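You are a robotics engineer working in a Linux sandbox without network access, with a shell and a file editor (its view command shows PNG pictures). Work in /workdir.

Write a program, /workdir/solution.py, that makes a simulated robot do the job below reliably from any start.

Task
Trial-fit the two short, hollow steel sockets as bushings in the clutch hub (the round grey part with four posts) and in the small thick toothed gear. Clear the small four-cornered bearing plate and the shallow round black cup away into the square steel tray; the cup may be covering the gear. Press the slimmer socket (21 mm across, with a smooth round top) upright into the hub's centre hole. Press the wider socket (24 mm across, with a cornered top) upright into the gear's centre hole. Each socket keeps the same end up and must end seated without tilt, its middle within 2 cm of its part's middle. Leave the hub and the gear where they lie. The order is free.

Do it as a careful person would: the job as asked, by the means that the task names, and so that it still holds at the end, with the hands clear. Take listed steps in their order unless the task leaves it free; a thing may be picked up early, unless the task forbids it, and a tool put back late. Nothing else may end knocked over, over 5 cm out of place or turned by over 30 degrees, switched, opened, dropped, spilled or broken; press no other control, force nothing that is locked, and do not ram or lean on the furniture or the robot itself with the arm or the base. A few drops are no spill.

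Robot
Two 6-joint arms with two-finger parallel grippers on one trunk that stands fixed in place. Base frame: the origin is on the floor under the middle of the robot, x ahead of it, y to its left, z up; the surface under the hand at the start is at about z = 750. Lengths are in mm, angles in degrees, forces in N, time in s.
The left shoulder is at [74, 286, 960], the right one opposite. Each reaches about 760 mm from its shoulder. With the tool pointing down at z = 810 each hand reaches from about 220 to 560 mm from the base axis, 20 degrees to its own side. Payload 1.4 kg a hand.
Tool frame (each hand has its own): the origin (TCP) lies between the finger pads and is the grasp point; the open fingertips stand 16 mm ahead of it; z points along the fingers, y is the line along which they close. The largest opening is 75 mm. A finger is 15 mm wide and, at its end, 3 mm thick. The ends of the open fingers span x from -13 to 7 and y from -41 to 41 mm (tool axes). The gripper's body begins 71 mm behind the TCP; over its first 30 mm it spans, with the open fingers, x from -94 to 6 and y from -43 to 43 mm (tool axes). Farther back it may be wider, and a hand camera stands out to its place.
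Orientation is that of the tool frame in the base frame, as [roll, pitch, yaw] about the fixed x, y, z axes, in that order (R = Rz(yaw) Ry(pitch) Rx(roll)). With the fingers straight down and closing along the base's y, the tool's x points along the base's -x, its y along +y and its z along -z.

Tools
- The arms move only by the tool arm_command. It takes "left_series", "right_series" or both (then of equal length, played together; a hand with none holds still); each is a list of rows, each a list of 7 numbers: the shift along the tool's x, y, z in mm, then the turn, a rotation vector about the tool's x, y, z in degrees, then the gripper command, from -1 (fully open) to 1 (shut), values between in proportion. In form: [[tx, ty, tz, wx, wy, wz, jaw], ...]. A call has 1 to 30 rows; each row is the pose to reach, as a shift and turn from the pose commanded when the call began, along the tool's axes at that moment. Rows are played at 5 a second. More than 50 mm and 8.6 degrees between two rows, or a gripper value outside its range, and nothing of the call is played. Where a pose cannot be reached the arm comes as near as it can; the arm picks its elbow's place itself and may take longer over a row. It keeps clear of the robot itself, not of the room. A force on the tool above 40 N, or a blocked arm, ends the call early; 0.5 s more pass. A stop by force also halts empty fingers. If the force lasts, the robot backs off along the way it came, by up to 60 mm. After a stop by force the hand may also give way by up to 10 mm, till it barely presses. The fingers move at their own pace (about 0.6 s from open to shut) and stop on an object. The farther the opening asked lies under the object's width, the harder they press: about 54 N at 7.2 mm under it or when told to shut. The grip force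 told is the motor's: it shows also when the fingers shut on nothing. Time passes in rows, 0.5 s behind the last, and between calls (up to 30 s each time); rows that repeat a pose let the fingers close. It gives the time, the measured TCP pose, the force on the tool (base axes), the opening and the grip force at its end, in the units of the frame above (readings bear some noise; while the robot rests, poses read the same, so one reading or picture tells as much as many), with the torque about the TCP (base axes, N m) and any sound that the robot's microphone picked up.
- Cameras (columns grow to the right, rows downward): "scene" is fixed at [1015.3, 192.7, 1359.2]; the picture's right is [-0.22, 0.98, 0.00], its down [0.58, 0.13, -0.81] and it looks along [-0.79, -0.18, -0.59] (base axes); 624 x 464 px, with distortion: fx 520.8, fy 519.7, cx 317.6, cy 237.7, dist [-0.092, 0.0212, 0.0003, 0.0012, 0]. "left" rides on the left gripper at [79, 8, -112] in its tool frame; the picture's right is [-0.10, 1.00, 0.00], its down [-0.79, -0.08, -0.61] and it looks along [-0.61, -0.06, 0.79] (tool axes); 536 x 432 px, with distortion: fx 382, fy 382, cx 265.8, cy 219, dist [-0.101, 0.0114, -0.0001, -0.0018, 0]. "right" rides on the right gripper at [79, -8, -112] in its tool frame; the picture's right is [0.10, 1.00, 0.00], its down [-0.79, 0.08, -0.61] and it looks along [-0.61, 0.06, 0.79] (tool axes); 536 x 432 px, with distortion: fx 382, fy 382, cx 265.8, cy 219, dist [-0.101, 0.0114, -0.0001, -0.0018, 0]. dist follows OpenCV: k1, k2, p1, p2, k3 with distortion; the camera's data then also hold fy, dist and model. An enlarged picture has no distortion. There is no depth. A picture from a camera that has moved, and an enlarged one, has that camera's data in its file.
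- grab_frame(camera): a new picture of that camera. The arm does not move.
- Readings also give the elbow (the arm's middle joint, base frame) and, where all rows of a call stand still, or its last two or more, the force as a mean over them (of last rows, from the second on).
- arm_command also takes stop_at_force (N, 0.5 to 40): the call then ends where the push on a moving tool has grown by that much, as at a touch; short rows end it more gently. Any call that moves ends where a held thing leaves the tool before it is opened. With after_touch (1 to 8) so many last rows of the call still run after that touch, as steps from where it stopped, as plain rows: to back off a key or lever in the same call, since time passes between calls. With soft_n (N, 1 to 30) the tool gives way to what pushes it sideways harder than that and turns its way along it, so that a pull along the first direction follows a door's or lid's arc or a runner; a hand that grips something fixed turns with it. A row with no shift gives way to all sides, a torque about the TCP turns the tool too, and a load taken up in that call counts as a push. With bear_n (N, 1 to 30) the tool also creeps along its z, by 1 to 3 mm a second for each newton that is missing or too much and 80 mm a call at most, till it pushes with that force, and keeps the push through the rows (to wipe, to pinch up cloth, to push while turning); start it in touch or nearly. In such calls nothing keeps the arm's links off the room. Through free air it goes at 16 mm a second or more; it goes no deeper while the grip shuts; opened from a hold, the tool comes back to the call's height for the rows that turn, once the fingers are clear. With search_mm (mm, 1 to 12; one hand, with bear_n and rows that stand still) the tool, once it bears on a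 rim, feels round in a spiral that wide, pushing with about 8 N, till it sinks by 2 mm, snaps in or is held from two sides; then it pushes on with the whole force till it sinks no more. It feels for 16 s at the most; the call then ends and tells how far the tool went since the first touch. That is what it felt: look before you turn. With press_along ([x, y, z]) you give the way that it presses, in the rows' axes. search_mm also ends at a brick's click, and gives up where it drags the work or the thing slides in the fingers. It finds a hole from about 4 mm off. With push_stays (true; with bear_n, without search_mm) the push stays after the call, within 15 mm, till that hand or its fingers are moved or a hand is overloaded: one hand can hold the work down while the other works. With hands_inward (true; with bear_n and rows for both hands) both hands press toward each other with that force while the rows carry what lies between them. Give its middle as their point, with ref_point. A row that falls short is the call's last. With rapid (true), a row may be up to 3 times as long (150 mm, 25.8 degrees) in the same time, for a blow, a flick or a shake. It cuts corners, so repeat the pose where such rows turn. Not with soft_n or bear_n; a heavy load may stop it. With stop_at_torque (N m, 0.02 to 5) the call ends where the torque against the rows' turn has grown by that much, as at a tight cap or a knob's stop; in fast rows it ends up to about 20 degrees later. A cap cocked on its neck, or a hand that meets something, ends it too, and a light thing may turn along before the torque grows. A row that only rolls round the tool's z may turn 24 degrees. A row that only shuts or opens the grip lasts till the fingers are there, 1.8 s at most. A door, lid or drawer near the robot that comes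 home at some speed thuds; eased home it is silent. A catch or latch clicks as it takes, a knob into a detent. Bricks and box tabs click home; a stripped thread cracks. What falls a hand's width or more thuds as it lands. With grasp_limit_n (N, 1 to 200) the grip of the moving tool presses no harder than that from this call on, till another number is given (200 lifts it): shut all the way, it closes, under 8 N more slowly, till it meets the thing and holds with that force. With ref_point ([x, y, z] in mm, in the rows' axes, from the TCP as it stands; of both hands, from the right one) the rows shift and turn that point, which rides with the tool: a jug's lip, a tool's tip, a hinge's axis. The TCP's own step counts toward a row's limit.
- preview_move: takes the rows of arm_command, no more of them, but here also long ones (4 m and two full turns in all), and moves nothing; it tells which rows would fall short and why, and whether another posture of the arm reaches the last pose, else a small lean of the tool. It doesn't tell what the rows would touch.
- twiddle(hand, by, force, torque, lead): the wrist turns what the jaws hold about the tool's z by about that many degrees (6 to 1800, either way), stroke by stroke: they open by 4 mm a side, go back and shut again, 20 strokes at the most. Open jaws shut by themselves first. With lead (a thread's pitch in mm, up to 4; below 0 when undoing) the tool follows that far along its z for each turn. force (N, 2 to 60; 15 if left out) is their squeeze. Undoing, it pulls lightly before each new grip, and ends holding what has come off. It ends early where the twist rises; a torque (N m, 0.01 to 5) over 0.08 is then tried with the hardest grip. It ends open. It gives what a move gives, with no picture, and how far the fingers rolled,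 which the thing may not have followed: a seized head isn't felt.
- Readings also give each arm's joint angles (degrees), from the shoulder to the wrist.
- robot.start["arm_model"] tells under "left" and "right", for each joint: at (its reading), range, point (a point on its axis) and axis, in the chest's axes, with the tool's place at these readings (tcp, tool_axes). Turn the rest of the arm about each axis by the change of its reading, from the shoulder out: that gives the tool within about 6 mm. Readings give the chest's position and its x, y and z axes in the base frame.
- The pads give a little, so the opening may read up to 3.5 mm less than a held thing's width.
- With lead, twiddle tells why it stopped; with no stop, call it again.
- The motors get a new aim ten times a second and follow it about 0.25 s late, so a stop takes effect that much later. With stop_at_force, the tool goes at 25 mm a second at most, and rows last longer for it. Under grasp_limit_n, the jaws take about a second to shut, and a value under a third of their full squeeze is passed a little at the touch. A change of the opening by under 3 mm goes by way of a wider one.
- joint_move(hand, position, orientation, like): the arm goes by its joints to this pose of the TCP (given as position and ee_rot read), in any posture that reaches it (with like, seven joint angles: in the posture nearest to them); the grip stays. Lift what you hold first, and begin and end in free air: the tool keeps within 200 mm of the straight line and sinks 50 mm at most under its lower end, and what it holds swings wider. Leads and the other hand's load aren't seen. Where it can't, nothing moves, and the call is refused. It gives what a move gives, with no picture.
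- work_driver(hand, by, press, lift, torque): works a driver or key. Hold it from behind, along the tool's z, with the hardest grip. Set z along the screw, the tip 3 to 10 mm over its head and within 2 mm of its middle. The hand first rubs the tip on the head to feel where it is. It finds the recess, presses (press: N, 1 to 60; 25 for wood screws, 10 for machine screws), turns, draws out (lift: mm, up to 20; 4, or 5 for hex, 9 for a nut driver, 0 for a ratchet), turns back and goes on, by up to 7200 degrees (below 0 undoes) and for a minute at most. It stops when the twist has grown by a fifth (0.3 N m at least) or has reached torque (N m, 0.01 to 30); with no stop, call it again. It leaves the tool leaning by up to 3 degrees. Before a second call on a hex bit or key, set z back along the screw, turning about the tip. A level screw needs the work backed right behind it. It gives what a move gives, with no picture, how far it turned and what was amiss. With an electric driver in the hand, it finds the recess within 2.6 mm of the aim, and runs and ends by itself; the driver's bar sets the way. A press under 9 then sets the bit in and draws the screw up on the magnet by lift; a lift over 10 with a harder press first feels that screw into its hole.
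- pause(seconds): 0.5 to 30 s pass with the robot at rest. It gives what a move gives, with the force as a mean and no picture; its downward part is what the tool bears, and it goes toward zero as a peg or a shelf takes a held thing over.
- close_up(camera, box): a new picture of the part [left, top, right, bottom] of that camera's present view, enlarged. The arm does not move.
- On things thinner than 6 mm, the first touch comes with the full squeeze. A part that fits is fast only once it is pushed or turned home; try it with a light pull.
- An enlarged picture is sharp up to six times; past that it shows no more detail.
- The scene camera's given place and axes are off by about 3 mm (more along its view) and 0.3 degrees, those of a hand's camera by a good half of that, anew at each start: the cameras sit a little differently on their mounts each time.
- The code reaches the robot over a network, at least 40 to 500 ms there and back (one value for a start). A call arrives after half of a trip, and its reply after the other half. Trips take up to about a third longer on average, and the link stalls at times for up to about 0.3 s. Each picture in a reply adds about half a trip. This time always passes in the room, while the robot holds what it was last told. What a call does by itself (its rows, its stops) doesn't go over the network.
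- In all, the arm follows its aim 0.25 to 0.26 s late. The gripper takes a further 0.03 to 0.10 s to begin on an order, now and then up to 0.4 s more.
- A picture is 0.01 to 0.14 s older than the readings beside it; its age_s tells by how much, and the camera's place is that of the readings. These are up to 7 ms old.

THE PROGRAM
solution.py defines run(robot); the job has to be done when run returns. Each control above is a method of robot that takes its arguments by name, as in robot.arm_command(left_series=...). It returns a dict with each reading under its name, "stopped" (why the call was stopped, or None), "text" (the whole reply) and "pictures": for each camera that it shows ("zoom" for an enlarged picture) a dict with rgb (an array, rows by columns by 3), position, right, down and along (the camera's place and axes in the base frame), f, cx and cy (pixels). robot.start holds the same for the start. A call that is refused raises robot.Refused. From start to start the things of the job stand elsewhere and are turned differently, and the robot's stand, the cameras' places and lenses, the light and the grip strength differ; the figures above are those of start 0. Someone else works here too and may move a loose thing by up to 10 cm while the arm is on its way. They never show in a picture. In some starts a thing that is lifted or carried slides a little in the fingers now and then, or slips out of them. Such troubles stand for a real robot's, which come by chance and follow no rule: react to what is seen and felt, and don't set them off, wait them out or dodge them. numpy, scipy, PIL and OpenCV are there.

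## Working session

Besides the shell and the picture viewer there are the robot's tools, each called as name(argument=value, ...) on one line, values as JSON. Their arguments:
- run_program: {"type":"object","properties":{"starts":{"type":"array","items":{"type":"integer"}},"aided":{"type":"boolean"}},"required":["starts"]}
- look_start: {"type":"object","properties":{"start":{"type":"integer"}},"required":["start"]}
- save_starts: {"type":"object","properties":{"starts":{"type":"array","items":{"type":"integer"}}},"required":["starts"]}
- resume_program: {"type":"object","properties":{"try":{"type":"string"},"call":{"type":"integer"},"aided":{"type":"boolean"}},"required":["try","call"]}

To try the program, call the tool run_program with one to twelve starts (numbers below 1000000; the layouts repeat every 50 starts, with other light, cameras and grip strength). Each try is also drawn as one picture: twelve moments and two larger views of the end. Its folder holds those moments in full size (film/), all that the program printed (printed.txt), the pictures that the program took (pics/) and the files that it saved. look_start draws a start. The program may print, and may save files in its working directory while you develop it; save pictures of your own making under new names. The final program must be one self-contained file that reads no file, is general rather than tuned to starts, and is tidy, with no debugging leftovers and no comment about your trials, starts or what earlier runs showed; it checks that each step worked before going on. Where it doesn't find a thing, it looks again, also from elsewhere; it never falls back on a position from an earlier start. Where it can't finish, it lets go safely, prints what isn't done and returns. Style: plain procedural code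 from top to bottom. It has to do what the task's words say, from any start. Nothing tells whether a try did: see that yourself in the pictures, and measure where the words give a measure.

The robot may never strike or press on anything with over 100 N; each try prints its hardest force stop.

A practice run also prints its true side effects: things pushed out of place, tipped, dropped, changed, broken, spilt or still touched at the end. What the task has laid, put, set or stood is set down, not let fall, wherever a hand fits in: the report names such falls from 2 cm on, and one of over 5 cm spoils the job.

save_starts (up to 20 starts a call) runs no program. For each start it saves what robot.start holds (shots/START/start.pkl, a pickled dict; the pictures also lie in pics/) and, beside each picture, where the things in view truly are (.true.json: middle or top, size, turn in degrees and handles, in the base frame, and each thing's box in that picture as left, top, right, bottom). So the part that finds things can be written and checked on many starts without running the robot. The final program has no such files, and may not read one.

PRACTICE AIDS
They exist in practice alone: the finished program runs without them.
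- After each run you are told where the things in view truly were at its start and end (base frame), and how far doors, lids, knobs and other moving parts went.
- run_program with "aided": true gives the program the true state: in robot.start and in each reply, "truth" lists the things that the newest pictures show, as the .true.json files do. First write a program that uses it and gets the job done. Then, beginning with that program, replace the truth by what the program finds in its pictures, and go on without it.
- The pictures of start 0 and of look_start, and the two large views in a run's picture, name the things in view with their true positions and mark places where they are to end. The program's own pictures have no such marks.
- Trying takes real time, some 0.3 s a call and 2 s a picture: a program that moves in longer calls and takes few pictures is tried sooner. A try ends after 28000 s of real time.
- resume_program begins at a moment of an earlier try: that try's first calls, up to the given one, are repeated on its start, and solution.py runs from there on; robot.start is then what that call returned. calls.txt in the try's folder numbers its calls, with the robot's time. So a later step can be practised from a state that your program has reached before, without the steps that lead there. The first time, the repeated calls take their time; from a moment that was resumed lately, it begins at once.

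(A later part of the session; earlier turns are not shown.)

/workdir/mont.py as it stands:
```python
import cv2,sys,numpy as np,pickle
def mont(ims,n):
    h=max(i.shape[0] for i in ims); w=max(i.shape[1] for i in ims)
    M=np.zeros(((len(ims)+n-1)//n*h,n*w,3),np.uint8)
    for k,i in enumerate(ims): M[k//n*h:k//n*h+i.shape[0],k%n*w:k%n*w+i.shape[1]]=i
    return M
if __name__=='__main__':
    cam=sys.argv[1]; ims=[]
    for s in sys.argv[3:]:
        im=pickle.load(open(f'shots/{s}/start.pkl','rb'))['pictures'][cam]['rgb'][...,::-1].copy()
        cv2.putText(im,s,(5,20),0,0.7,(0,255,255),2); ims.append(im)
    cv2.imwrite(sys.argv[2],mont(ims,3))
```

View /workdir/v/m1.png

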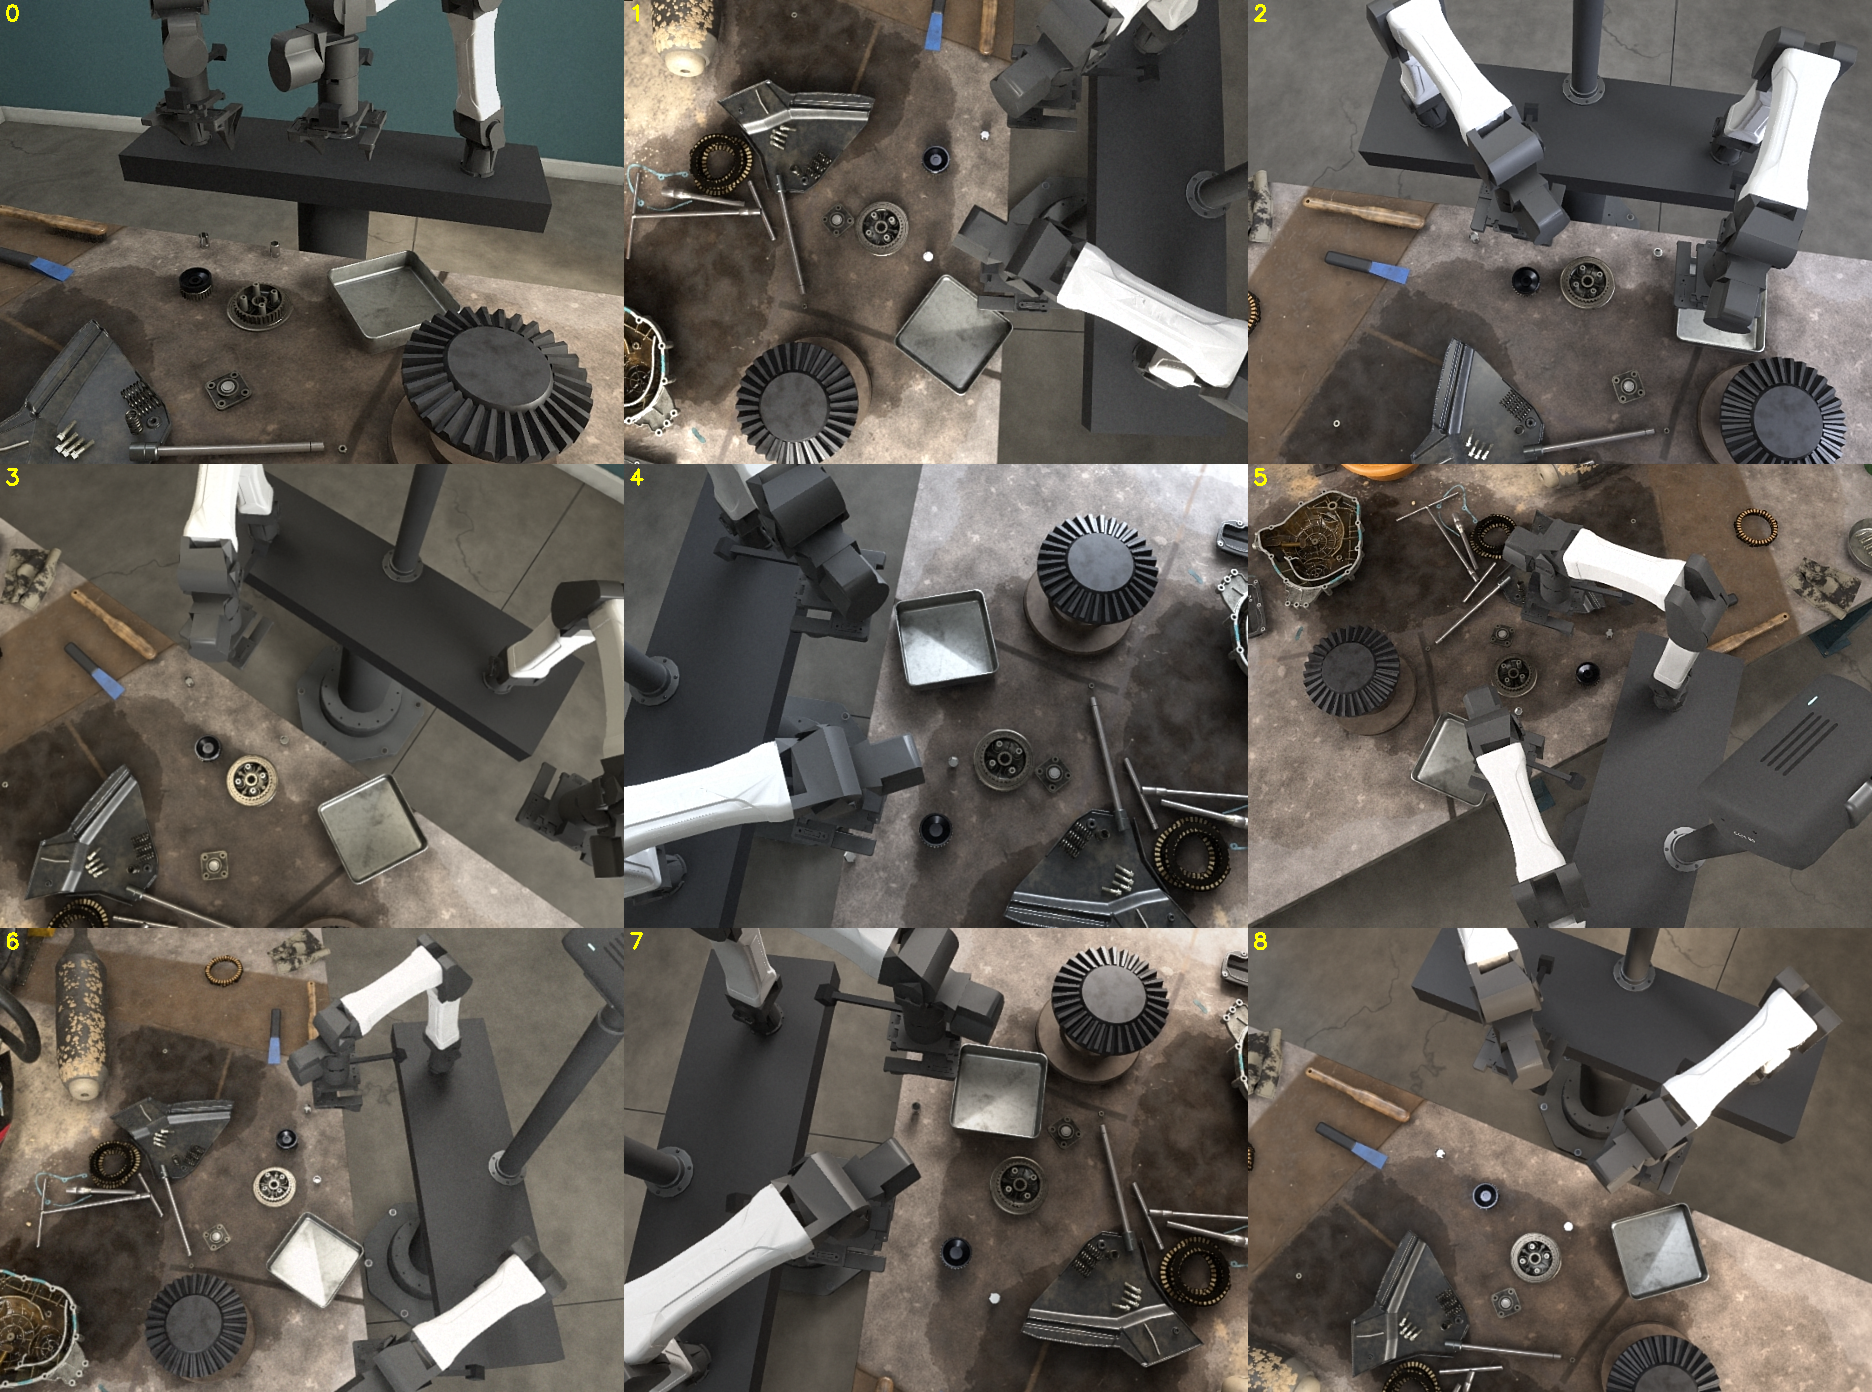

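```bash
cd /workdir; cat > solution.py <<'E'
import numpy as np, pickle, cv2
def run(robot):
    s=robot.start
    print(s.keys()); print(s['truth'])
    print([m for m in dir(robot) if not m.startswith('_')])
    out=[]
    p=s['pictures']['scene']
    r=robot.grab_frame(camera='scene')
    print(r.keys()); print(r['text'])
    tr=r['truth']
    if isinstance(tr,dict): tr=tr['things']
    for t in tr:
        if t['name'] in('clutch lifter plate','steel soaking tray','socket','clutch hub','oil spinner cup'):
            b=t['box']; cx=(b[0]+b[2])/2; cy=(b[1]+b[3])/2
            r=robot.close_up(camera='scene',box=[cx-52,cy-39,cx+52,cy+39])
            z=r['pictures']['zoom']; print(t['name'],r['text'],{k:(v if k!='rgb' else v.shape) for k,v in z.items()})
            out.append(r)
    r=robot.close_up(camera='scene',box=[100,100,140,140]); z=r['pictures']['zoom']; print({k:(v if k!='rgb' else v.shape) for k,v in z.items()})
    r=robot.close_up(camera='scene',box=[0,0,624,464]); z=r['pictures']['zoom']; print({k:(v if k!='rgb' else v.shape) for k,v in z.items()})
    r=robot.close_up(camera='right',box=[130,100,400,300]); z=r['pictures']['zoom']; print({k:(v if k!='rgb' else v.shape) for k,v in z.items()})
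    r=robot.arm_command(right_series=[[0,0,10,0,0,0,1]]*4)
    print(r.keys(), r['pictures'].keys()); print(r['text'])
    r=robot.preview_move(right_series=[[-400,0,210,0,0,0,1]]); print(r)
    r=robot.pause(seconds=0.5); print(r)
E
```

```text
(no output)
```

run_program(starts=[0,1], aided=true)

```text
start 0: the program crashed; ended at 0 s after 1 calls; force stops 0; side effects: none; picture: runs/003_start0/film.png
truly, at the start (base frame, mm): clutch lifter plate middle [600.0, -31.0, 756.0], turned -90.0 degrees; steel soaking tray middle [378.0, 172.0, 770.0], turned 34.0 degrees; socket middle [286.0, -55.0, 764.0], turned -41.0 degrees; clutch hub middle [429.0, -39.0, 766.0], turned 176.0 degrees; oil spinner cup middle [410.0, -160.0, 772.0], turned -90.0 degrees; socket middle [291.0, -195.0, 764.0], turned 52.0 degrees; primary drive gear middle [410.0, -160.0, 757.0], turned -90.0 degrees; wire brush middle [315.0, -520.0, 770.0], turned 88.0 degrees; used clutch spring middle [638.0, -157.0, 762.0], turned -123.0 degrees; used clutch spring middle [648.0, -141.0, 762.0], turned -123.0 degrees; used clutch spring middle [658.0, -125.0, 762.0], turned -123.0 degrees; blue plastic scraper middle [424.0, -494.0, 761.0], turned 85.0 degrees; low round stool middle [616.0, 303.0, 833.0], turned -90.0 degrees
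truly, at the end (base frame, mm): clutch lifter plate middle [600.0, -31.0, 756.0], turned -90.0 degrees; steel soaking tray middle [378.0, 172.0, 770.0], turned 34.0 degrees; socket middle [286.0, -55.0, 764.0], turned -41.0 degrees; clutch hub middle [429.0, -39.0, 766.0], turned 176.0 degrees; oil spinner cup middle [410.0, -160.0, 772.0], turned -90.0 degrees; socket middle [291.0, -195.0, 764.0], turned 52.0 degrees; primary drive gear middle [410.0, -160.0, 757.0], turned -90.0 degrees; wire brush middle [315.0, -520.0, 770.0], turned 88.0 degrees; used clutch spring middle [638.0, -157.0, 762.0], turned -123.0 degrees; used clutch spring middle [648.0, -141.0, 762.0], turned -123.0 degrees; used clutch spring middle [658.0, -125.0, 762.0], turned -123.0 degrees; blue plastic scraper middle [424.0, -494.0, 761.0], turned 85.0 degrees; low round stool middle [616.0, 303.0, 833.0], turned -90.0 degrees
ight_joint angles', 'right_elbow', 'chest position', 'chest axes', 'truth', 'pictures', 'arm_model'])
[{'name': 'clutch lifter plate', 'centre': [600.0, -31.0, 756.0], 'size': [68.0, 68.0, 12.0], 'yaw': -90.0, 'tilt': 0, 'foot_top_z': [750.0, 762.0]}, {'name': 'steel soaking tray', 'centre': [378.0, 172.0, 770.0], 'size': [170.0, 170.0, 40.0], 'yaw': 34.0, 'tilt': 0, 'foot_top_z': [750.0, 790.0]}, {'name': 'socket', 'centre': [286.0, -55.0, 764.0], 'size': [21.0, 18.0, 28.0], 'yaw': -41.0, 'tilt': 0, 'foot_top_z': [750.0, 778.0]}, {'name': 'clutch hub', 'centre': [429.0, -39.0, 766.0], 'size': [111.0, 111.0, 32.0], 'yaw': 176.0, 'tilt': 0, 'foot_top_z': [750.0, 782.0]}, {'name': 'oil spinner cup', 'centre': [410.0, -160.0, 772.0], 'size': [56.0, 56.0, 15.0], 'yaw': -90.0, 'tilt': 0, 'foot_top_z': [765.0, 779.0]}, {'name': 'socket', 'centre': [291.0, -195.0, 764.0], 'size':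 [24.0, 21.0, 28.0], 'yaw': 52.0, 'tilt': 0, 'foot_top_z': [750.0, 778.0]}, {'name': 'primary drive gear', 'centre': [410.0, -160.0, 757.0], 'size': [58.0, 57.0, 15.0], 'yaw': -90.0, 'tilt': 0, 'foot_top_z': [750.0, 765.0]}, {'name': 'wire brush', 'centre': [315.0, -520.0, 770.0], 'size': [266.0, 30.0, 40.0], 'yaw': 88.0, 'tilt': 0, 'foot_top_z': [750.0, 790.0], 'handles': [[312.0, -596.0, 783.0]]}, {'name': 'used clutch spring', 'centre': [638.0, -157.0, 762.0], 'size': [18.0, 18.0, 34.0], 'yaw': -123.0, 'tilt': 90, 'foot_top_z': [751.0, 773.0]}, {'name': 'used clutch spring', 'centre': [648.0, -141.0, 762.0], 'size': [18.0, 18.0, 34.0], 'yaw': -123.0, 'tilt': 90, 'foot_top_z': [751.0, 773.0]}, {'name': 'used clutch spring', 'centre': [658.0, -125.0, 762.0], 'size': [18.0, 18.0, 34.0], 'yaw': -123.0, 'tilt': 90, 'foot_top_z': [751.0, 773.0]}, {'name': 'blue plastic scraper', 'centre': [424.0, -494.0, 761.0], 'size': [178.0, 32.0, 22.0], 'yaw': 85.0, 'tilt': 0, 'foot_top_z': [750.0, 772.0]}, {'name': 'low round stool', 'centre': [616.0, 303.0, 833.0], 'size': [214.0, 214.0, 167.0], 'yaw': -90.0, 'tilt': 0, 'foot_top_z': [750.0, 917.0]}]
['Refused', 'start']
dict_keys(['stopped', 'text', 'taken', 'truth', 'pictures'])
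taken
Traceback (most recent call last):
  File "solution.py", line 14, in run
    b=t['box']; cx=(b[0]+b[2])/2; cy=(b[1]+b[3])/2
      ~^^^^^^^
KeyError: 'box'

start 1: the program crashed; ended at 0 s after 1 calls; force stops 0; side effects: none; picture: runs/003_start1/film.png
truly, at the start (base frame, mm): clutch lifter plate middle [650.0, 69.0, 756.0], turned -90.0 degrees; steel soaking tray middle [408.0, 279.0, 770.0], turned -124.0 degrees; socket middle [464.0, 134.0, 764.0], turned 44.0 degrees; clutch hub middle [560.0, 80.0, 766.0], turned -90.0 degrees; oil spinner cup middle [460.0, -60.0, 772.0], turned -90.0 degrees; socket middle [364.0, -118.0, 764.0], turned -124.0 degrees; primary drive gear middle [460.0, -60.0, 757.0], turned -90.0 degrees; wire brush middle [365.0, -420.0, 770.0], turned 88.0 degrees; blue plastic scraper middle [474.0, -394.0, 761.0], turned 85.0 degrees
truly, at the end (base frame, mm): clutch lifter plate middle [650.0, 69.0, 756.0], turned -90.0 degrees; steel soaking tray middle [408.0, 279.0, 770.0], turned -124.0 degrees; socket middle [464.0, 134.0, 764.0], turned 44.0 degrees; clutch hub middle [560.0, 80.0, 766.0], turned -90.0 degrees; oil spinner cup middle [460.0, -60.0, 772.0], turned -90.0 degrees; socket middle [364.0, -118.0, 764.0], turned -124.0 degrees; primary drive gear middle [460.0, -60.0, 757.0], turned -90.0 degrees; wire brush middle [365.0, -420.0, 770.0], turned 88.0 degrees; blue plastic scraper middle [474.0, -394.0, 761.0], turned 85.0 degrees
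dict_keys(['stopped', 'text', 'clock', 'left_position', 'left_ee_rot', 'left_ft_force', 'left_wrist_torque', 'left_finger_gap', 'left_gripper_force', 'left_joint angles', 'left_elbow', 'right_position', 'right_ee_rot', 'right_ft_force', 'right_wrist_torque', 'right_finger_gap', 'right_gripper_force', 'right_joint angles', 'right_elbow', 'chest position', 'chest axes', 'truth', 'pictures', 'arm_model'])
[{'name': 'clutch lifter plate', 'centre': [650.0, 69.0, 756.0], 'size': [68.0, 68.0, 12.0], 'yaw': -90.0, 'tilt': 0, 'foot_top_z': [750.0, 762.0]}, {'name': 'steel soaking tray', 'centre': [408.0, 279.0, 770.0], 'size': [170.0, 170.0, 40.0], 'yaw': -124.0, 'tilt': 0, 'foot_top_z': [750.0, 790.0]}, {'name': 'socket', 'centre': [464.0, 134.0, 764.0], 'size': [21.0, 18.0, 28.0], 'yaw': 44.0, 'tilt': 0, 'foot_top_z': [750.0, 778.0]}, {'name': 'clutch hub', 'centre': [560.0, 80.0, 766.0], 'size': [111.0, 111.0, 32.0], 'yaw': -90.0, 'tilt': 0, 'foot_top_z': [750.0, 782.0]}, {'name': 'oil spinner cup', 'centre': [460.0, -60.0, 772.0], 'size': [56.0, 56.0, 15.0], 'yaw': -90.0, 'tilt': 0, 'foot_top_z': [765.0, 779.0]}, {'name': 'socket', 'centre': [364.0, -118.0, 764.0], 'size': [24.0, 21.0, 28.0], 'yaw': -124.0, 'tilt': 0, 'foot_top_z': [750.0, 778.0]}, {'name': 'primary drive gear', 'centre': [460.0, -60.0, 757.0], 'size': [58.0, 57.0, 15.0], 'yaw': -90.0, 'tilt': 0, 'foot_top_z': [750.0, 765.0]}, {'name': 'wire brush', 'centre': [365.0, -420.0, 770.0], 'size': [266.0, 30.0, 40.0], 'yaw': 88.0, 'tilt': 0, 'foot_top_z': [750.0, 790.0], 'handles': [[362.0, -496.0, 783.0]]}, {'name': 'blue plastic scraper', 'centre': [474.0, -394.0, 761.0], 'size': [178.0, 32.0, 22.0], 'yaw': 85.0, 'tilt': 0, 'foot_top_z': [750.0, 772.0]}]
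['Refused', 'start']
dict_keys(['stopped', 'text', 'taken', 'truth', 'pictures'])
taken
Traceback (most recent call last):
  File "solution.py", line 14, in run
    b=t['box']; cx=(b[0]+b[2])/2; cy=(b[1]+b[3])/2
      ~^^^^^^^
KeyError: 'box'
```

```bash
cd /workdir; cat > solution.py <<'E'
import numpy as np, pickle, cv2
def proj(p,X):
    R=np.array([p['right'],p['down'],p['along']]); c=R@(np.array(X)-p['position'])
    x,y=c[0]/c[2],c[1]/c[2]; k=p.get('dist',[0]*5); r2=x*x+y*y; g=1+k[0]*r2+k[1]*r2*r2
    return p['f']*x*g+p['cx'], p.get('fy',p['f'])*y*g+p['cy']
def run(robot):
    s=robot.start
    p=s['pictures']['scene']
    tr=s['truth']
    for t in tr:
        if t['name'] in('clutch lifter plate','steel soaking tray','socket','clutch hub','oil spinner cup'):
            cx,cy=proj(p,t['centre'])
            r=robot.close_up(camera='scene',box=[cx-52,cy-39,cx+52,cy+39])
            z=r['pictures']['zoom']; print(t['name'],cx,cy,r['text'],{k:(v if k!='rgb' else v.shape) for k,v in z.items()})
    r=robot.close_up(camera='scene',box=[100,100,140,140]); z=r['pictures']['zoom']; print({k:(v if k!='rgb' else v.shape) for k,v in z.items()})
    r=robot.close_up(camera='scene',box=[0,0,624,464]); z=r['pictures']['zoom']; print({k:(v if k!='rgb' else v.shape) for k,v in z.items()})
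    r=robot.close_up(camera='right',box=[130,100,400,300]); z=r['pictures']['zoom']; print({k:(v if k!='rgb' else v.shape) for k,v in z.items()})
    r=robot.arm_command(right_series=[[0,0,10,0,0,0,1]]*4)
    print(r.keys(), r['pictures'].keys()); print(r['text'])
    r=robot.preview_move(right_series=[[-400,0,210,0,0,0,1]]); r.pop('truth',0); print(r)
    r=robot.pause(seconds=0.5); r.pop('truth',0); print(r.keys())
E
```

```text
(no output)
```

run_program(starts=[0,1], aided=true)

```text
start 0: the program ran to its end; ended at 3 s after 12 calls; force stops 0; side effects: none; picture: runs/004_start0/film.png
truly, at the start (base frame, mm): clutch lifter plate middle [600.0, -31.0, 756.0], turned -90.0 degrees; steel soaking tray middle [378.0, 172.0, 770.0], turned 34.0 degrees; socket middle [286.0, -55.0, 764.0], turned -41.0 degrees; clutch hub middle [429.0, -39.0, 766.0], turned 176.0 degrees; oil spinner cup middle [410.0, -160.0, 772.0], turned -90.0 degrees; socket middle [291.0, -195.0, 764.0], turned 52.0 degrees; primary drive gear middle [410.0, -160.0, 757.0], turned -90.0 degrees; wire brush middle [315.0, -520.0, 770.0], turned 88.0 degrees; used clutch spring middle [638.0, -157.0, 762.0], turned -123.0 degrees; used clutch spring middle [648.0, -141.0, 762.0], turned -123.0 degrees; used clutch spring middle [658.0, -125.0, 762.0], turned -123.0 degrees; blue plastic scraper middle [424.0, -494.0, 761.0], turned 85.0 degrees; low round stool middle [616.0, 303.0, 833.0], turned -90.0 degrees
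truly, at the end (base frame, mm): clutch lifter plate middle [600.0, -31.0, 756.0], turned -90.0 degrees; steel soaking tray middle [378.0, 172.0, 770.0], turned 34.0 degrees; socket middle [286.0, -55.0, 764.0], turned -41.0 degrees; clutch hub middle [429.0, -39.0, 766.0], turned 176.0 degrees; oil spinner cup middle [410.0, -160.0, 772.0], turned -90.0 degrees; socket middle [291.0, -195.0, 764.0], turned 52.0 degrees; primary drive gear middle [410.0, -160.0, 757.0], turned -90.0 degrees; wire brush middle [315.0, -520.0, 770.0], turned 88.0 degrees; used clutch spring middle [638.0, -157.0, 762.0], turned -123.0 degrees; used clutch spring middle [648.0, -141.0, 762.0], turned -123.0 degrees; used clutch spring middle [658.0, -125.0, 762.0], turned -123.0 degrees; blue plastic scraper middle [424.0, -494.0, 761.0], turned 85.0 degrees; low round stool middle [616.0, 303.0, 833.0], turned -90.0 degrees
ay([-0.7871, -0.176 , -0.5912]), 'f': 487.0, 'cx': 318.7, 'cy': 235.2, 'age_s': 0.032, 'rgb': (458, 624, 3)}
{'position': array([ 211.8, -172.6, 1094. ]), 'right': array([-0.0961,  0.9954,  0.0054]), 'down': array([0.7899, 0.0729, 0.609 ]), 'along': array([ 0.6058,  0.0628, -0.7932]), 'f': 741.2, 'cx': 268.9, 'cy': 255.1, 'age_s': 0.037, 'rgb': (434, 536, 3)}
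dict_keys(['stopped', 'text', 'clock', 'left_position', 'left_ee_rot', 'left_ft_force', 'left_mean force', 'left_wrist_torque', 'left_finger_gap', 'left_gripper_force', 'left_joint angles', 'left_elbow', 'right_position', 'right_ee_rot', 'right_ft_force', 'right_mean force', 'right_wrist_torque', 'right_finger_gap', 'right_gripper_force', 'right_joint angles', 'right_elbow', "right joints allow a turn about the tool's z of", 'chest position', 'chest axes', 'truth', 'pictures']) dict_keys([])
clock: 2.2
left_position: [265.9, 60.5, 982.2]
left_ee_rot: [-179.3, 0.1, 180.0]
left_ft_force: [0.2, -0.1, 0.5]
left_mean force: [-0.12, 0.06, -0.16]
left_wrist_torque: [0.03, -0.02, -0.02]
left_finger_gap: 74.9
left_gripper_force: 0.1
left_joint angles: [43.6, 15.8, 0.0, 86.0, 77.7, 89.6, 43.5]
left_elbow: [127.1, 236.9, 1213.9]
right_position: [289.4, -164.3, 972.1]
right_ee_rot: [179.7, -0.2, -179.9]
right_ft_force: [2.3, 0.9, 1.5]
right_mean force: [2.49, 0.7, 1.49]
right_wrist_torque: [-0.01, 0.03, 0.02]
right_finger_gap: 0.0
right_gripper_force: 42.2
right_joint angles: [26.2, 7.2, 0.0, 98.7, 74.0, 89.6, 26.2]
right_elbow: [108.0, -276.1, 1222.0]
right joints allow a turn about the tool's z of: [90.0, -150.0]
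chest position: [-0.0, -0.0, 960.1]
chest axes: [[1.0, 0.0, 0.0], [0.0, 1.0, 0.0], [0.0, 0.0, 1.0]]
{'stopped': None, 'text': 'right hand would fall short: row 1 (row 1: joint 4 at its end (1 is at the shoulder); short by 193.0 mm and 0.0 degrees; no clear posture reaches the last pose from here)', 'right hand would fall short': 'row 1 (row 1: joint 4 at its end (1 is at the shoulder); short by 193.0 mm and 0.0 degrees; no clear posture reaches the last pose from here)', 'pictures': {}}
dict_keys(['stopped', 'text', 'clock', 'left_position', 'left_ee_rot', 'left_ft_force', 'left_mean force', 'left_wrist_torque', 'left_finger_gap', 'left_gripper_force', 'left_joint angles', 'left_elbow', 'right_position', 'right_ee_rot', 'right_ft_force', 'right_mean force', 'right_wrist_torque', 'right_finger_gap', 'right_gripper_force', 'right_joint angles', 'right_elbow', 'chest position', 'chest axes', 'pictures'])

start 1: the program ran to its end; ended at 5 s after 12 calls; force stops 0; side effects: none; picture: runs/004_start1/film.png
truly, at the start (base frame, mm): clutch lifter plate middle [650.0, 69.0, 756.0], turned -90.0 degrees; steel soaking tray middle [408.0, 279.0, 770.0], turned -124.0 degrees; socket middle [464.0, 134.0, 764.0], turned 44.0 degrees; clutch hub middle [560.0, 80.0, 766.0], turned -90.0 degrees; oil spinner cup middle [460.0, -60.0, 772.0], turned -90.0 degrees; socket middle [364.0, -118.0, 764.0], turned -124.0 degrees; primary drive gear middle [460.0, -60.0, 757.0], turned -90.0 degrees; wire brush middle [365.0, -420.0, 770.0], turned 88.0 degrees; blue plastic scraper middle [474.0, -394.0, 761.0], turned 85.0 degrees
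truly, at the end (base frame, mm): clutch lifter plate middle [650.0, 69.0, 756.0], turned -90.0 degrees; steel soaking tray middle [408.0, 279.0, 770.0], turned -124.0 degrees; socket middle [464.0, 134.0, 764.0], turned 44.0 degrees; clutch hub middle [560.0, 80.0, 766.0], turned -90.0 degrees; oil spinner cup middle [460.0, -60.0, 772.0], turned -90.0 degrees; socket middle [364.0, -118.0, 764.0], turned -124.0 degrees; primary drive gear middle [460.0, -60.0, 757.0], turned -90.0 degrees; wire brush middle [365.0, -420.0, 770.0], turned 88.0 degrees; blue plastic scraper middle [474.0, -394.0, 761.0], turned 85.0 degrees
: array([ 0.0068, -0.1229, -0.9924]), 'f': 488.1, 'cx': 318.7, 'cy': 234.9, 'age_s': 0.082, 'rgb': (458, 624, 3)}
{'position': array([ 178. , -104.8, 1115.1]), 'right': array([-0.1   ,  0.9949, -0.0013]), 'down': array([0.7832, 0.0796, 0.6166]), 'along': array([ 0.6135,  0.0608, -0.7873]), 'f': 741.2, 'cx': 268.9, 'cy': 255.1, 'age_s': 0.094, 'rgb': (434, 536, 3)}
dict_keys(['stopped', 'text', 'clock', 'left_position', 'left_ee_rot', 'left_ft_force', 'left_mean force', 'left_wrist_torque', 'left_finger_gap', 'left_gripper_force', 'left_joint angles', 'left_elbow', 'right_position', 'right_ee_rot', 'right_ft_force', 'right_mean force', 'right_wrist_torque', 'right_finger_gap', 'right_gripper_force', 'right_joint angles', 'right_elbow', "right joints allow a turn about the tool's z of", 'chest position', 'chest axes', 'truth', 'pictures']) dict_keys([])
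clock: 3.4
left_position: [290.1, 166.9, 981.2]
left_ee_rot: [179.7, 0.3, 179.8]
left_ft_force: [-0.7, -0.2, 0.6]
left_mean force: [-0.4, 0.09, -0.09]
left_wrist_torque: [0.01, 0.03, 0.03]
left_finger_gap: 75.1
left_gripper_force: 0.0
left_joint angles: [26.1, 6.9, 0.0, 96.9, 76.0, 90.4, 26.0]
left_elbow: [105.9, 277.1, 1221.9]
right_position: [256.6, -95.5, 993.0]
right_ee_rot: [-179.9, 0.3, -179.9]
right_ft_force: [2.2, 2.4, 1.0]
right_mean force: [2.53, 1.71, 1.7]
right_wrist_torque: [-0.01, 0.01, 0.04]
right_finger_gap: 0.0
right_gripper_force: 37.3
right_joint angles: [40.5, 9.4, 0.0, 91.4, 79.0, 90.2, 40.4]
right_elbow: [108.0, -259.0, 1220.0]
right joints allow a turn about the tool's z of: [80.0, -170.0]
chest position: [0.0, -0.0, 960.1]
chest axes: [[1.0, 0.0, 0.0], [0.0, 1.0, 0.0], [0.0, 0.0, 1.0]]
{'stopped': None, 'text': 'right hand would fall short: row 1 (row 1: joint 4 at its end (1 is at the shoulder); short by 191.0 mm and 0.0 degrees; no clear posture reaches the last pose from here)', 'right hand would fall short': 'row 1 (row 1: joint 4 at its end (1 is at the shoulder); short by 191.0 mm and 0.0 degrees; no clear posture reaches the last pose from here)', 'pictures': {}}
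dict_keys(['stopped', 'text', 'clock', 'left_position', 'left_ee_rot', 'left_ft_force', 'left_mean force', 'left_wrist_torque', 'left_finger_gap', 'left_gripper_force', 'left_joint angles', 'left_elbow', 'right_position', 'right_ee_rot', 'right_ft_force', 'right_mean force', 'right_wrist_torque', 'right_finger_gap', 'right_gripper_force', 'right_joint angles', 'right_elbow', 'chest position', 'chest axes', 'pictures'])
```

```bash
cd /workdir; ls -R runs/004_start0; cat runs/004_start0/printed.txt | head -12; cat runs/004_start0/calls.txt; cat > mf.py <<'E'
import sys,cv2
from mont import mont
ims=[]
for f in sys.argv[3:]:
    im=cv2.imread(f); cv2.putText(im,f.split('/')[-1][:-4],(5,15),0,0.5,(0,255,255),1); ims.append(im)
cv2.imwrite(sys.argv[1],mont(ims,int(sys.argv[2])))
E
python3 mf.py v/a.png 3 $(ls runs/004_start0/pics/*zoom*.png | head -6);python3 mf.py v/b.png 3 $(ls runs/004_start1/pics/*zoom*.png | head -6)
```

```text
runs/004_start0:
calls.txt
film
film.png
pics
printed.txt
solution.py

runs/004_start0/film:
00_0s.png
01_0s.png
02_0s.png
03_0s.png
04_0s.png
05_0s.png
06_3s.png
07_3s.png
08_3s.png
09_3s.png
10_3s.png
11_3s.png

runs/004_start0/pics:
000_left.json
000_left.png
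000_right.json
000_right.png
000_scene.json
000_scene.png
001_zoom.json
001_zoom.png
002_zoom.json
002_zoom.png
003_zoom.json
003_zoom.png
004_zoom.json
004_zoom.png
005_zoom.json
005_zoom.png
006_zoom.json
006_zoom.png
007_zoom.json
007_zoom.png
008_zoom.json
008_zoom.png
009_zoom.json
009_zoom.png
clutch lifter plate 226.63788956031328 392.7441752536316 5.62 times; it has an f, cx and cy of its own {'position': array([1015.3,  192.7, 1359.2]), 'right': array([-0.2183,  0.9759,  0.    ]), 'down': array([ 0.5769,  0.129 , -0.8065]), 'along': array([-0.7871, -0.176 , -0.5912]), 'f': 2928.6, 'cx': 833.0, 'cy': -657.1, 'age_s': 0.022, 'rgb': (458, 624, 3)}
steel soaking tray 389.9283595928548 301.34212286936986 5.81 times; it has an f, cx and cy of its own {'position': array([1015.3,  192.7, 1359.2]), 'right': array([-0.2183,  0.9759,  0.    ]), 'down': array([ 0.5769,  0.129 , -0.8065]), 'along': array([-0.7871, -0.176 , -0.5912]), 'f': 3023.3, 'cx': -110.8, 'cy': -143.2, 'age_s': 0.023, 'rgb': (458, 624, 3)}
socket 273.3024544912195 252.34587730056495 5.84 times; it has an f, cx and cy of its own {'position': array([1015.3,  192.7, 1359.2]), 'right': array([-0.2183,  0.9759,  0.    ]), 'down': array([ 0.5769,  0.129 , -0.8065]), 'along': array([-0.7871, -0.176 , -0.5912]), 'f': 3040.2, 'cx': 571.9, 'cy': 143.3, 'age_s': 0.036, 'rgb': (458, 624, 3)}
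clutch hub 257.8494867192212 304.71503761796464 5.80 times; it has an f, cx and cy of its own {'position': array([1015.3,  192.7, 1359.2]), 'right': array([-0.2183,  0.9759,  0.    ]), 'down': array([ 0.5769,  0.129 , -0.8065]), 'along': array([-0.7871, -0.176 , -0.5912]), 'f': 3020.0, 'cx': 661.6, 'cy': -162.9, 'age_s': 0.027, 'rgb': (458, 624, 3)}
oil spinner cup 193.636756495605 283.71314480573085 5.78 times; it has an f, cx and cy of its own {'position': array([1015.3,  192.7, 1359.2]), 'right': array([-0.2183,  0.9759,  0.    ]), 'down': array([ 0.5769,  0.129 , -0.8065]), 'along': array([-0.7871, -0.176 , -0.5912]), 'f': 3009.8, 'cx': 1036.4, 'cy': -40.8, 'age_s': 0.017, 'rgb': (458, 624, 3)}
socket 202.28728890680026 244.05677346108894 5.81 times; it has an f, cx and cy of its own {'position': array([1015.3,  192.7, 1359.2]), 'right': array([-0.2183,  0.9759,  0.    ]), 'down': array([ 0.5769,  0.129 , -0.8065]), 'along': array([-0.7871, -0.176 , -0.5912]), 'f': 3023.3, 'cx': 987.1, 'cy': 191.6, 'age_s': 0.018, 'rgb': (458, 624, 3)}
{'position': array([1015.3,  192.7, 1359.2]), 'right': array([-0.2183,  0.9759,  0.    ]), 'down': array([ 0.5769,  0.129 , -0.8065]), 'along': array([-0.7871, -0.176 , -0.5912]), 'f': 5697.3, 'cx': 2518.4, 'cy': 1545.7, 'age_s': 0.041, 'rgb': (458, 624, 3)}
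{'position': array([1015.3,  192.7, 1359.2]), 'right': array([-0.2183,  0.9759,  0.    ]), 'down': array([ 0.5769,  0.129 , -0.8065]), 'along': array([-0.7871, -0.176 , -0.5912]), 'f': 487.0, 'cx': 318.7, 'cy': 235.2, 'age_s': 0.032, 'rgb': (458, 624, 3)}
{'position': array([ 211.8, -172.6, 1094. ]), 'right': array([-0.0961,  0.9954,  0.0054]), 'down': array([0.7899, 0.0729, 0.609 ]), 'along': array([ 0.6058,  0.0628, -0.7932]), 'f': 741.2, 'cx': 268.9, 'cy': 255.1, 'age_s': 0.037, 'rgb': (434, 536, 3)}
dict_keys(['stopped', 'text', 'clock', 'left_position', 'left_ee_rot', 'left_ft_force', 'left_mean force', 'left_wrist_torque', 'left_finger_gap', 'left_gripper_force', 'left_joint angles', 'left_elbow', 'right_position', 'right_ee_rot', 'right_ft_force', 'right_mean force', 'right_wrist_torque', 'right_finger_gap', 'right_gripper_force', 'right_joint angles', 'right_elbow', "right joints allow a turn about the tool's z of", 'chest position', 'chest axes', 'truth', 'pictures']) dict_keys([])
clock: 2.2
left_position: [265.9, 60.5, 982.2]
1 0.1 s close_up
2 0.1 s close_up
3 0.2 s close_up
4 0.3 s close_up
5 0.4 s close_up
6 0.5 s close_up
7 0.6 s close_up
8 0.7 s close_up
9 0.8 s close_up
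10 2.2 s arm_command
11 2.2 s preview_move
12 3.3 s pause
```

View /workdir/v/a.png

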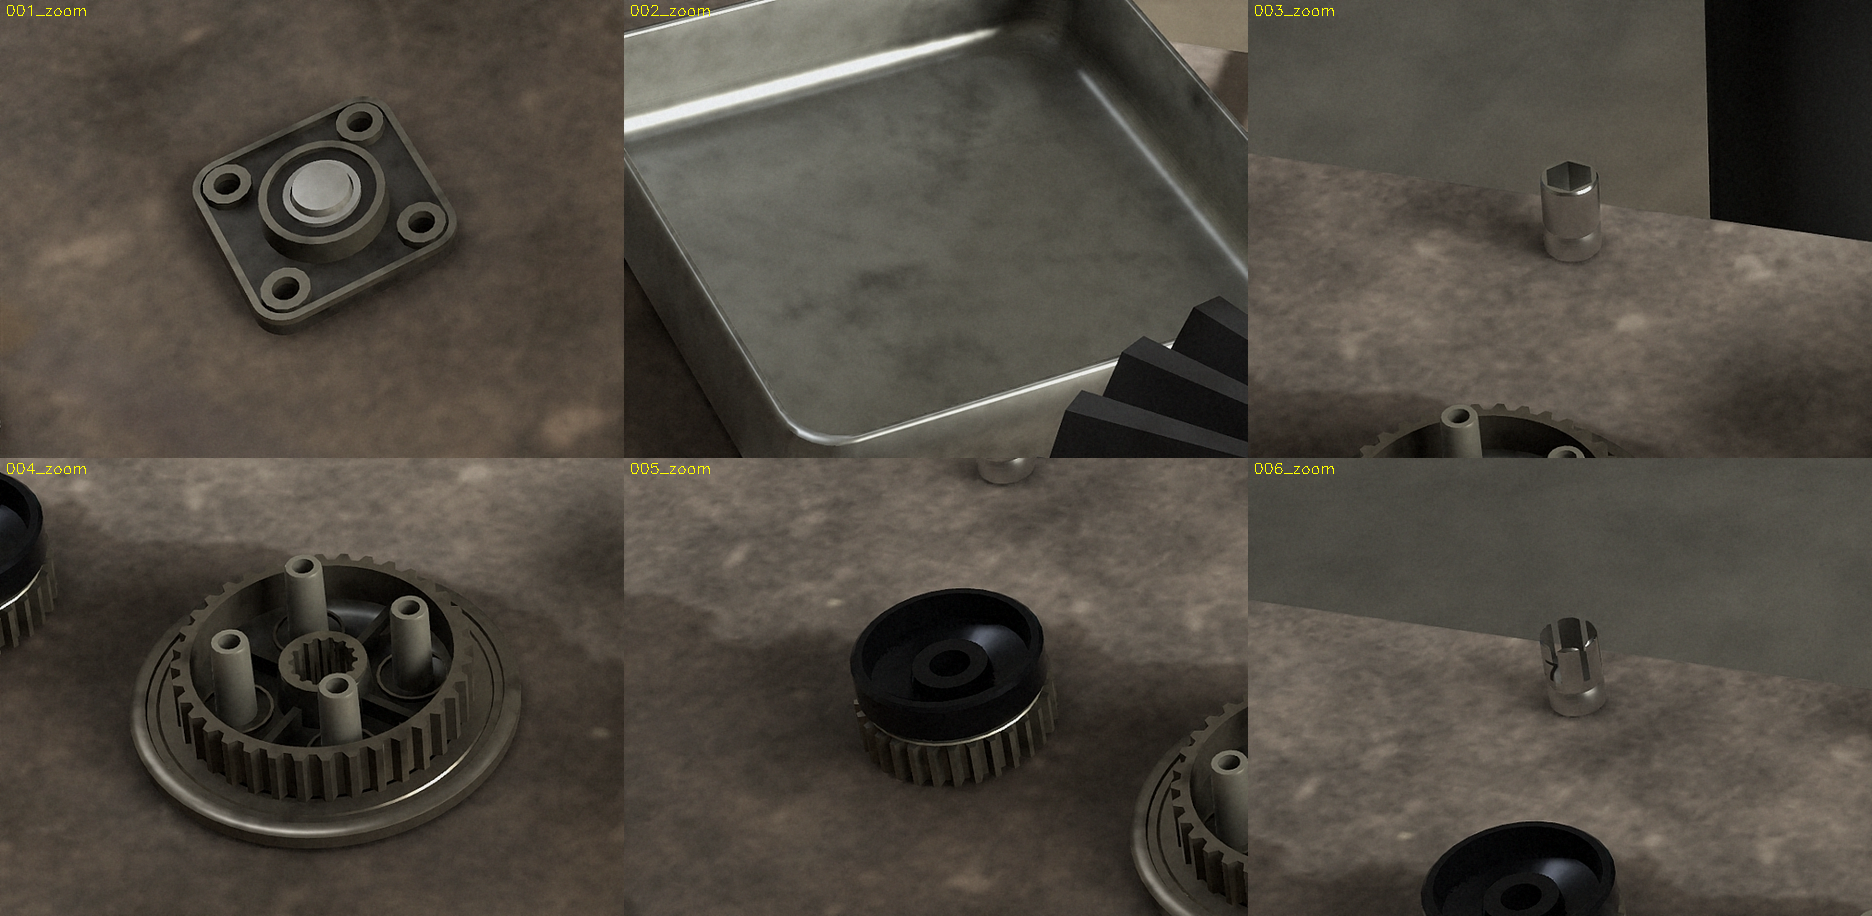

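View /workdir/v/b.png

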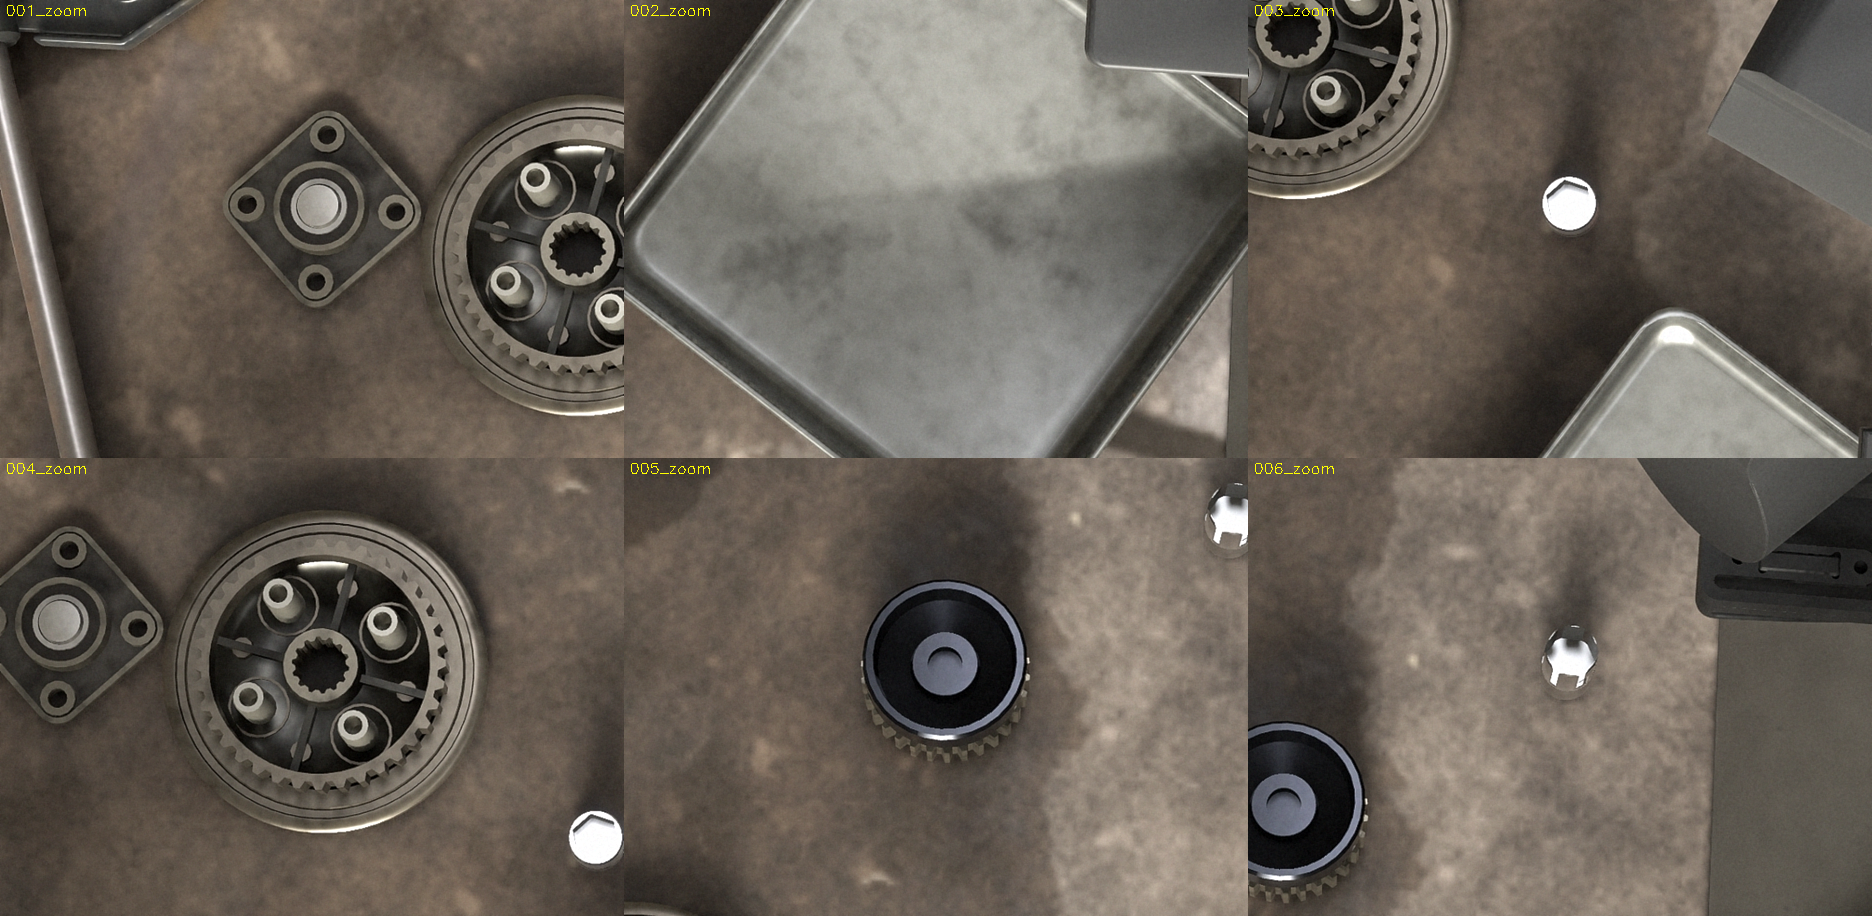

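```bash
cd /workdir; python3 -c "
import cv2
from mont import mont
ims=[]
for f in ['runs/004_start0/pics/003_zoom.png','runs/004_start0/pics/006_zoom.png','runs/004_start1/pics/003_zoom.png','runs/004_start1/pics/006_zoom.png']:
    im=cv2.imread(f)[140:280,260:385]; ims.append(cv2.resize(im,None,fx=3.6,fy=3.6,interpolation=cv2.INTER_CUBIC))
cv2.imwrite('v/a.png',mont(ims,4))
"; python3 mont.py right v/b.png 0 1 2 3 4 5
```

```text
(no output)
```

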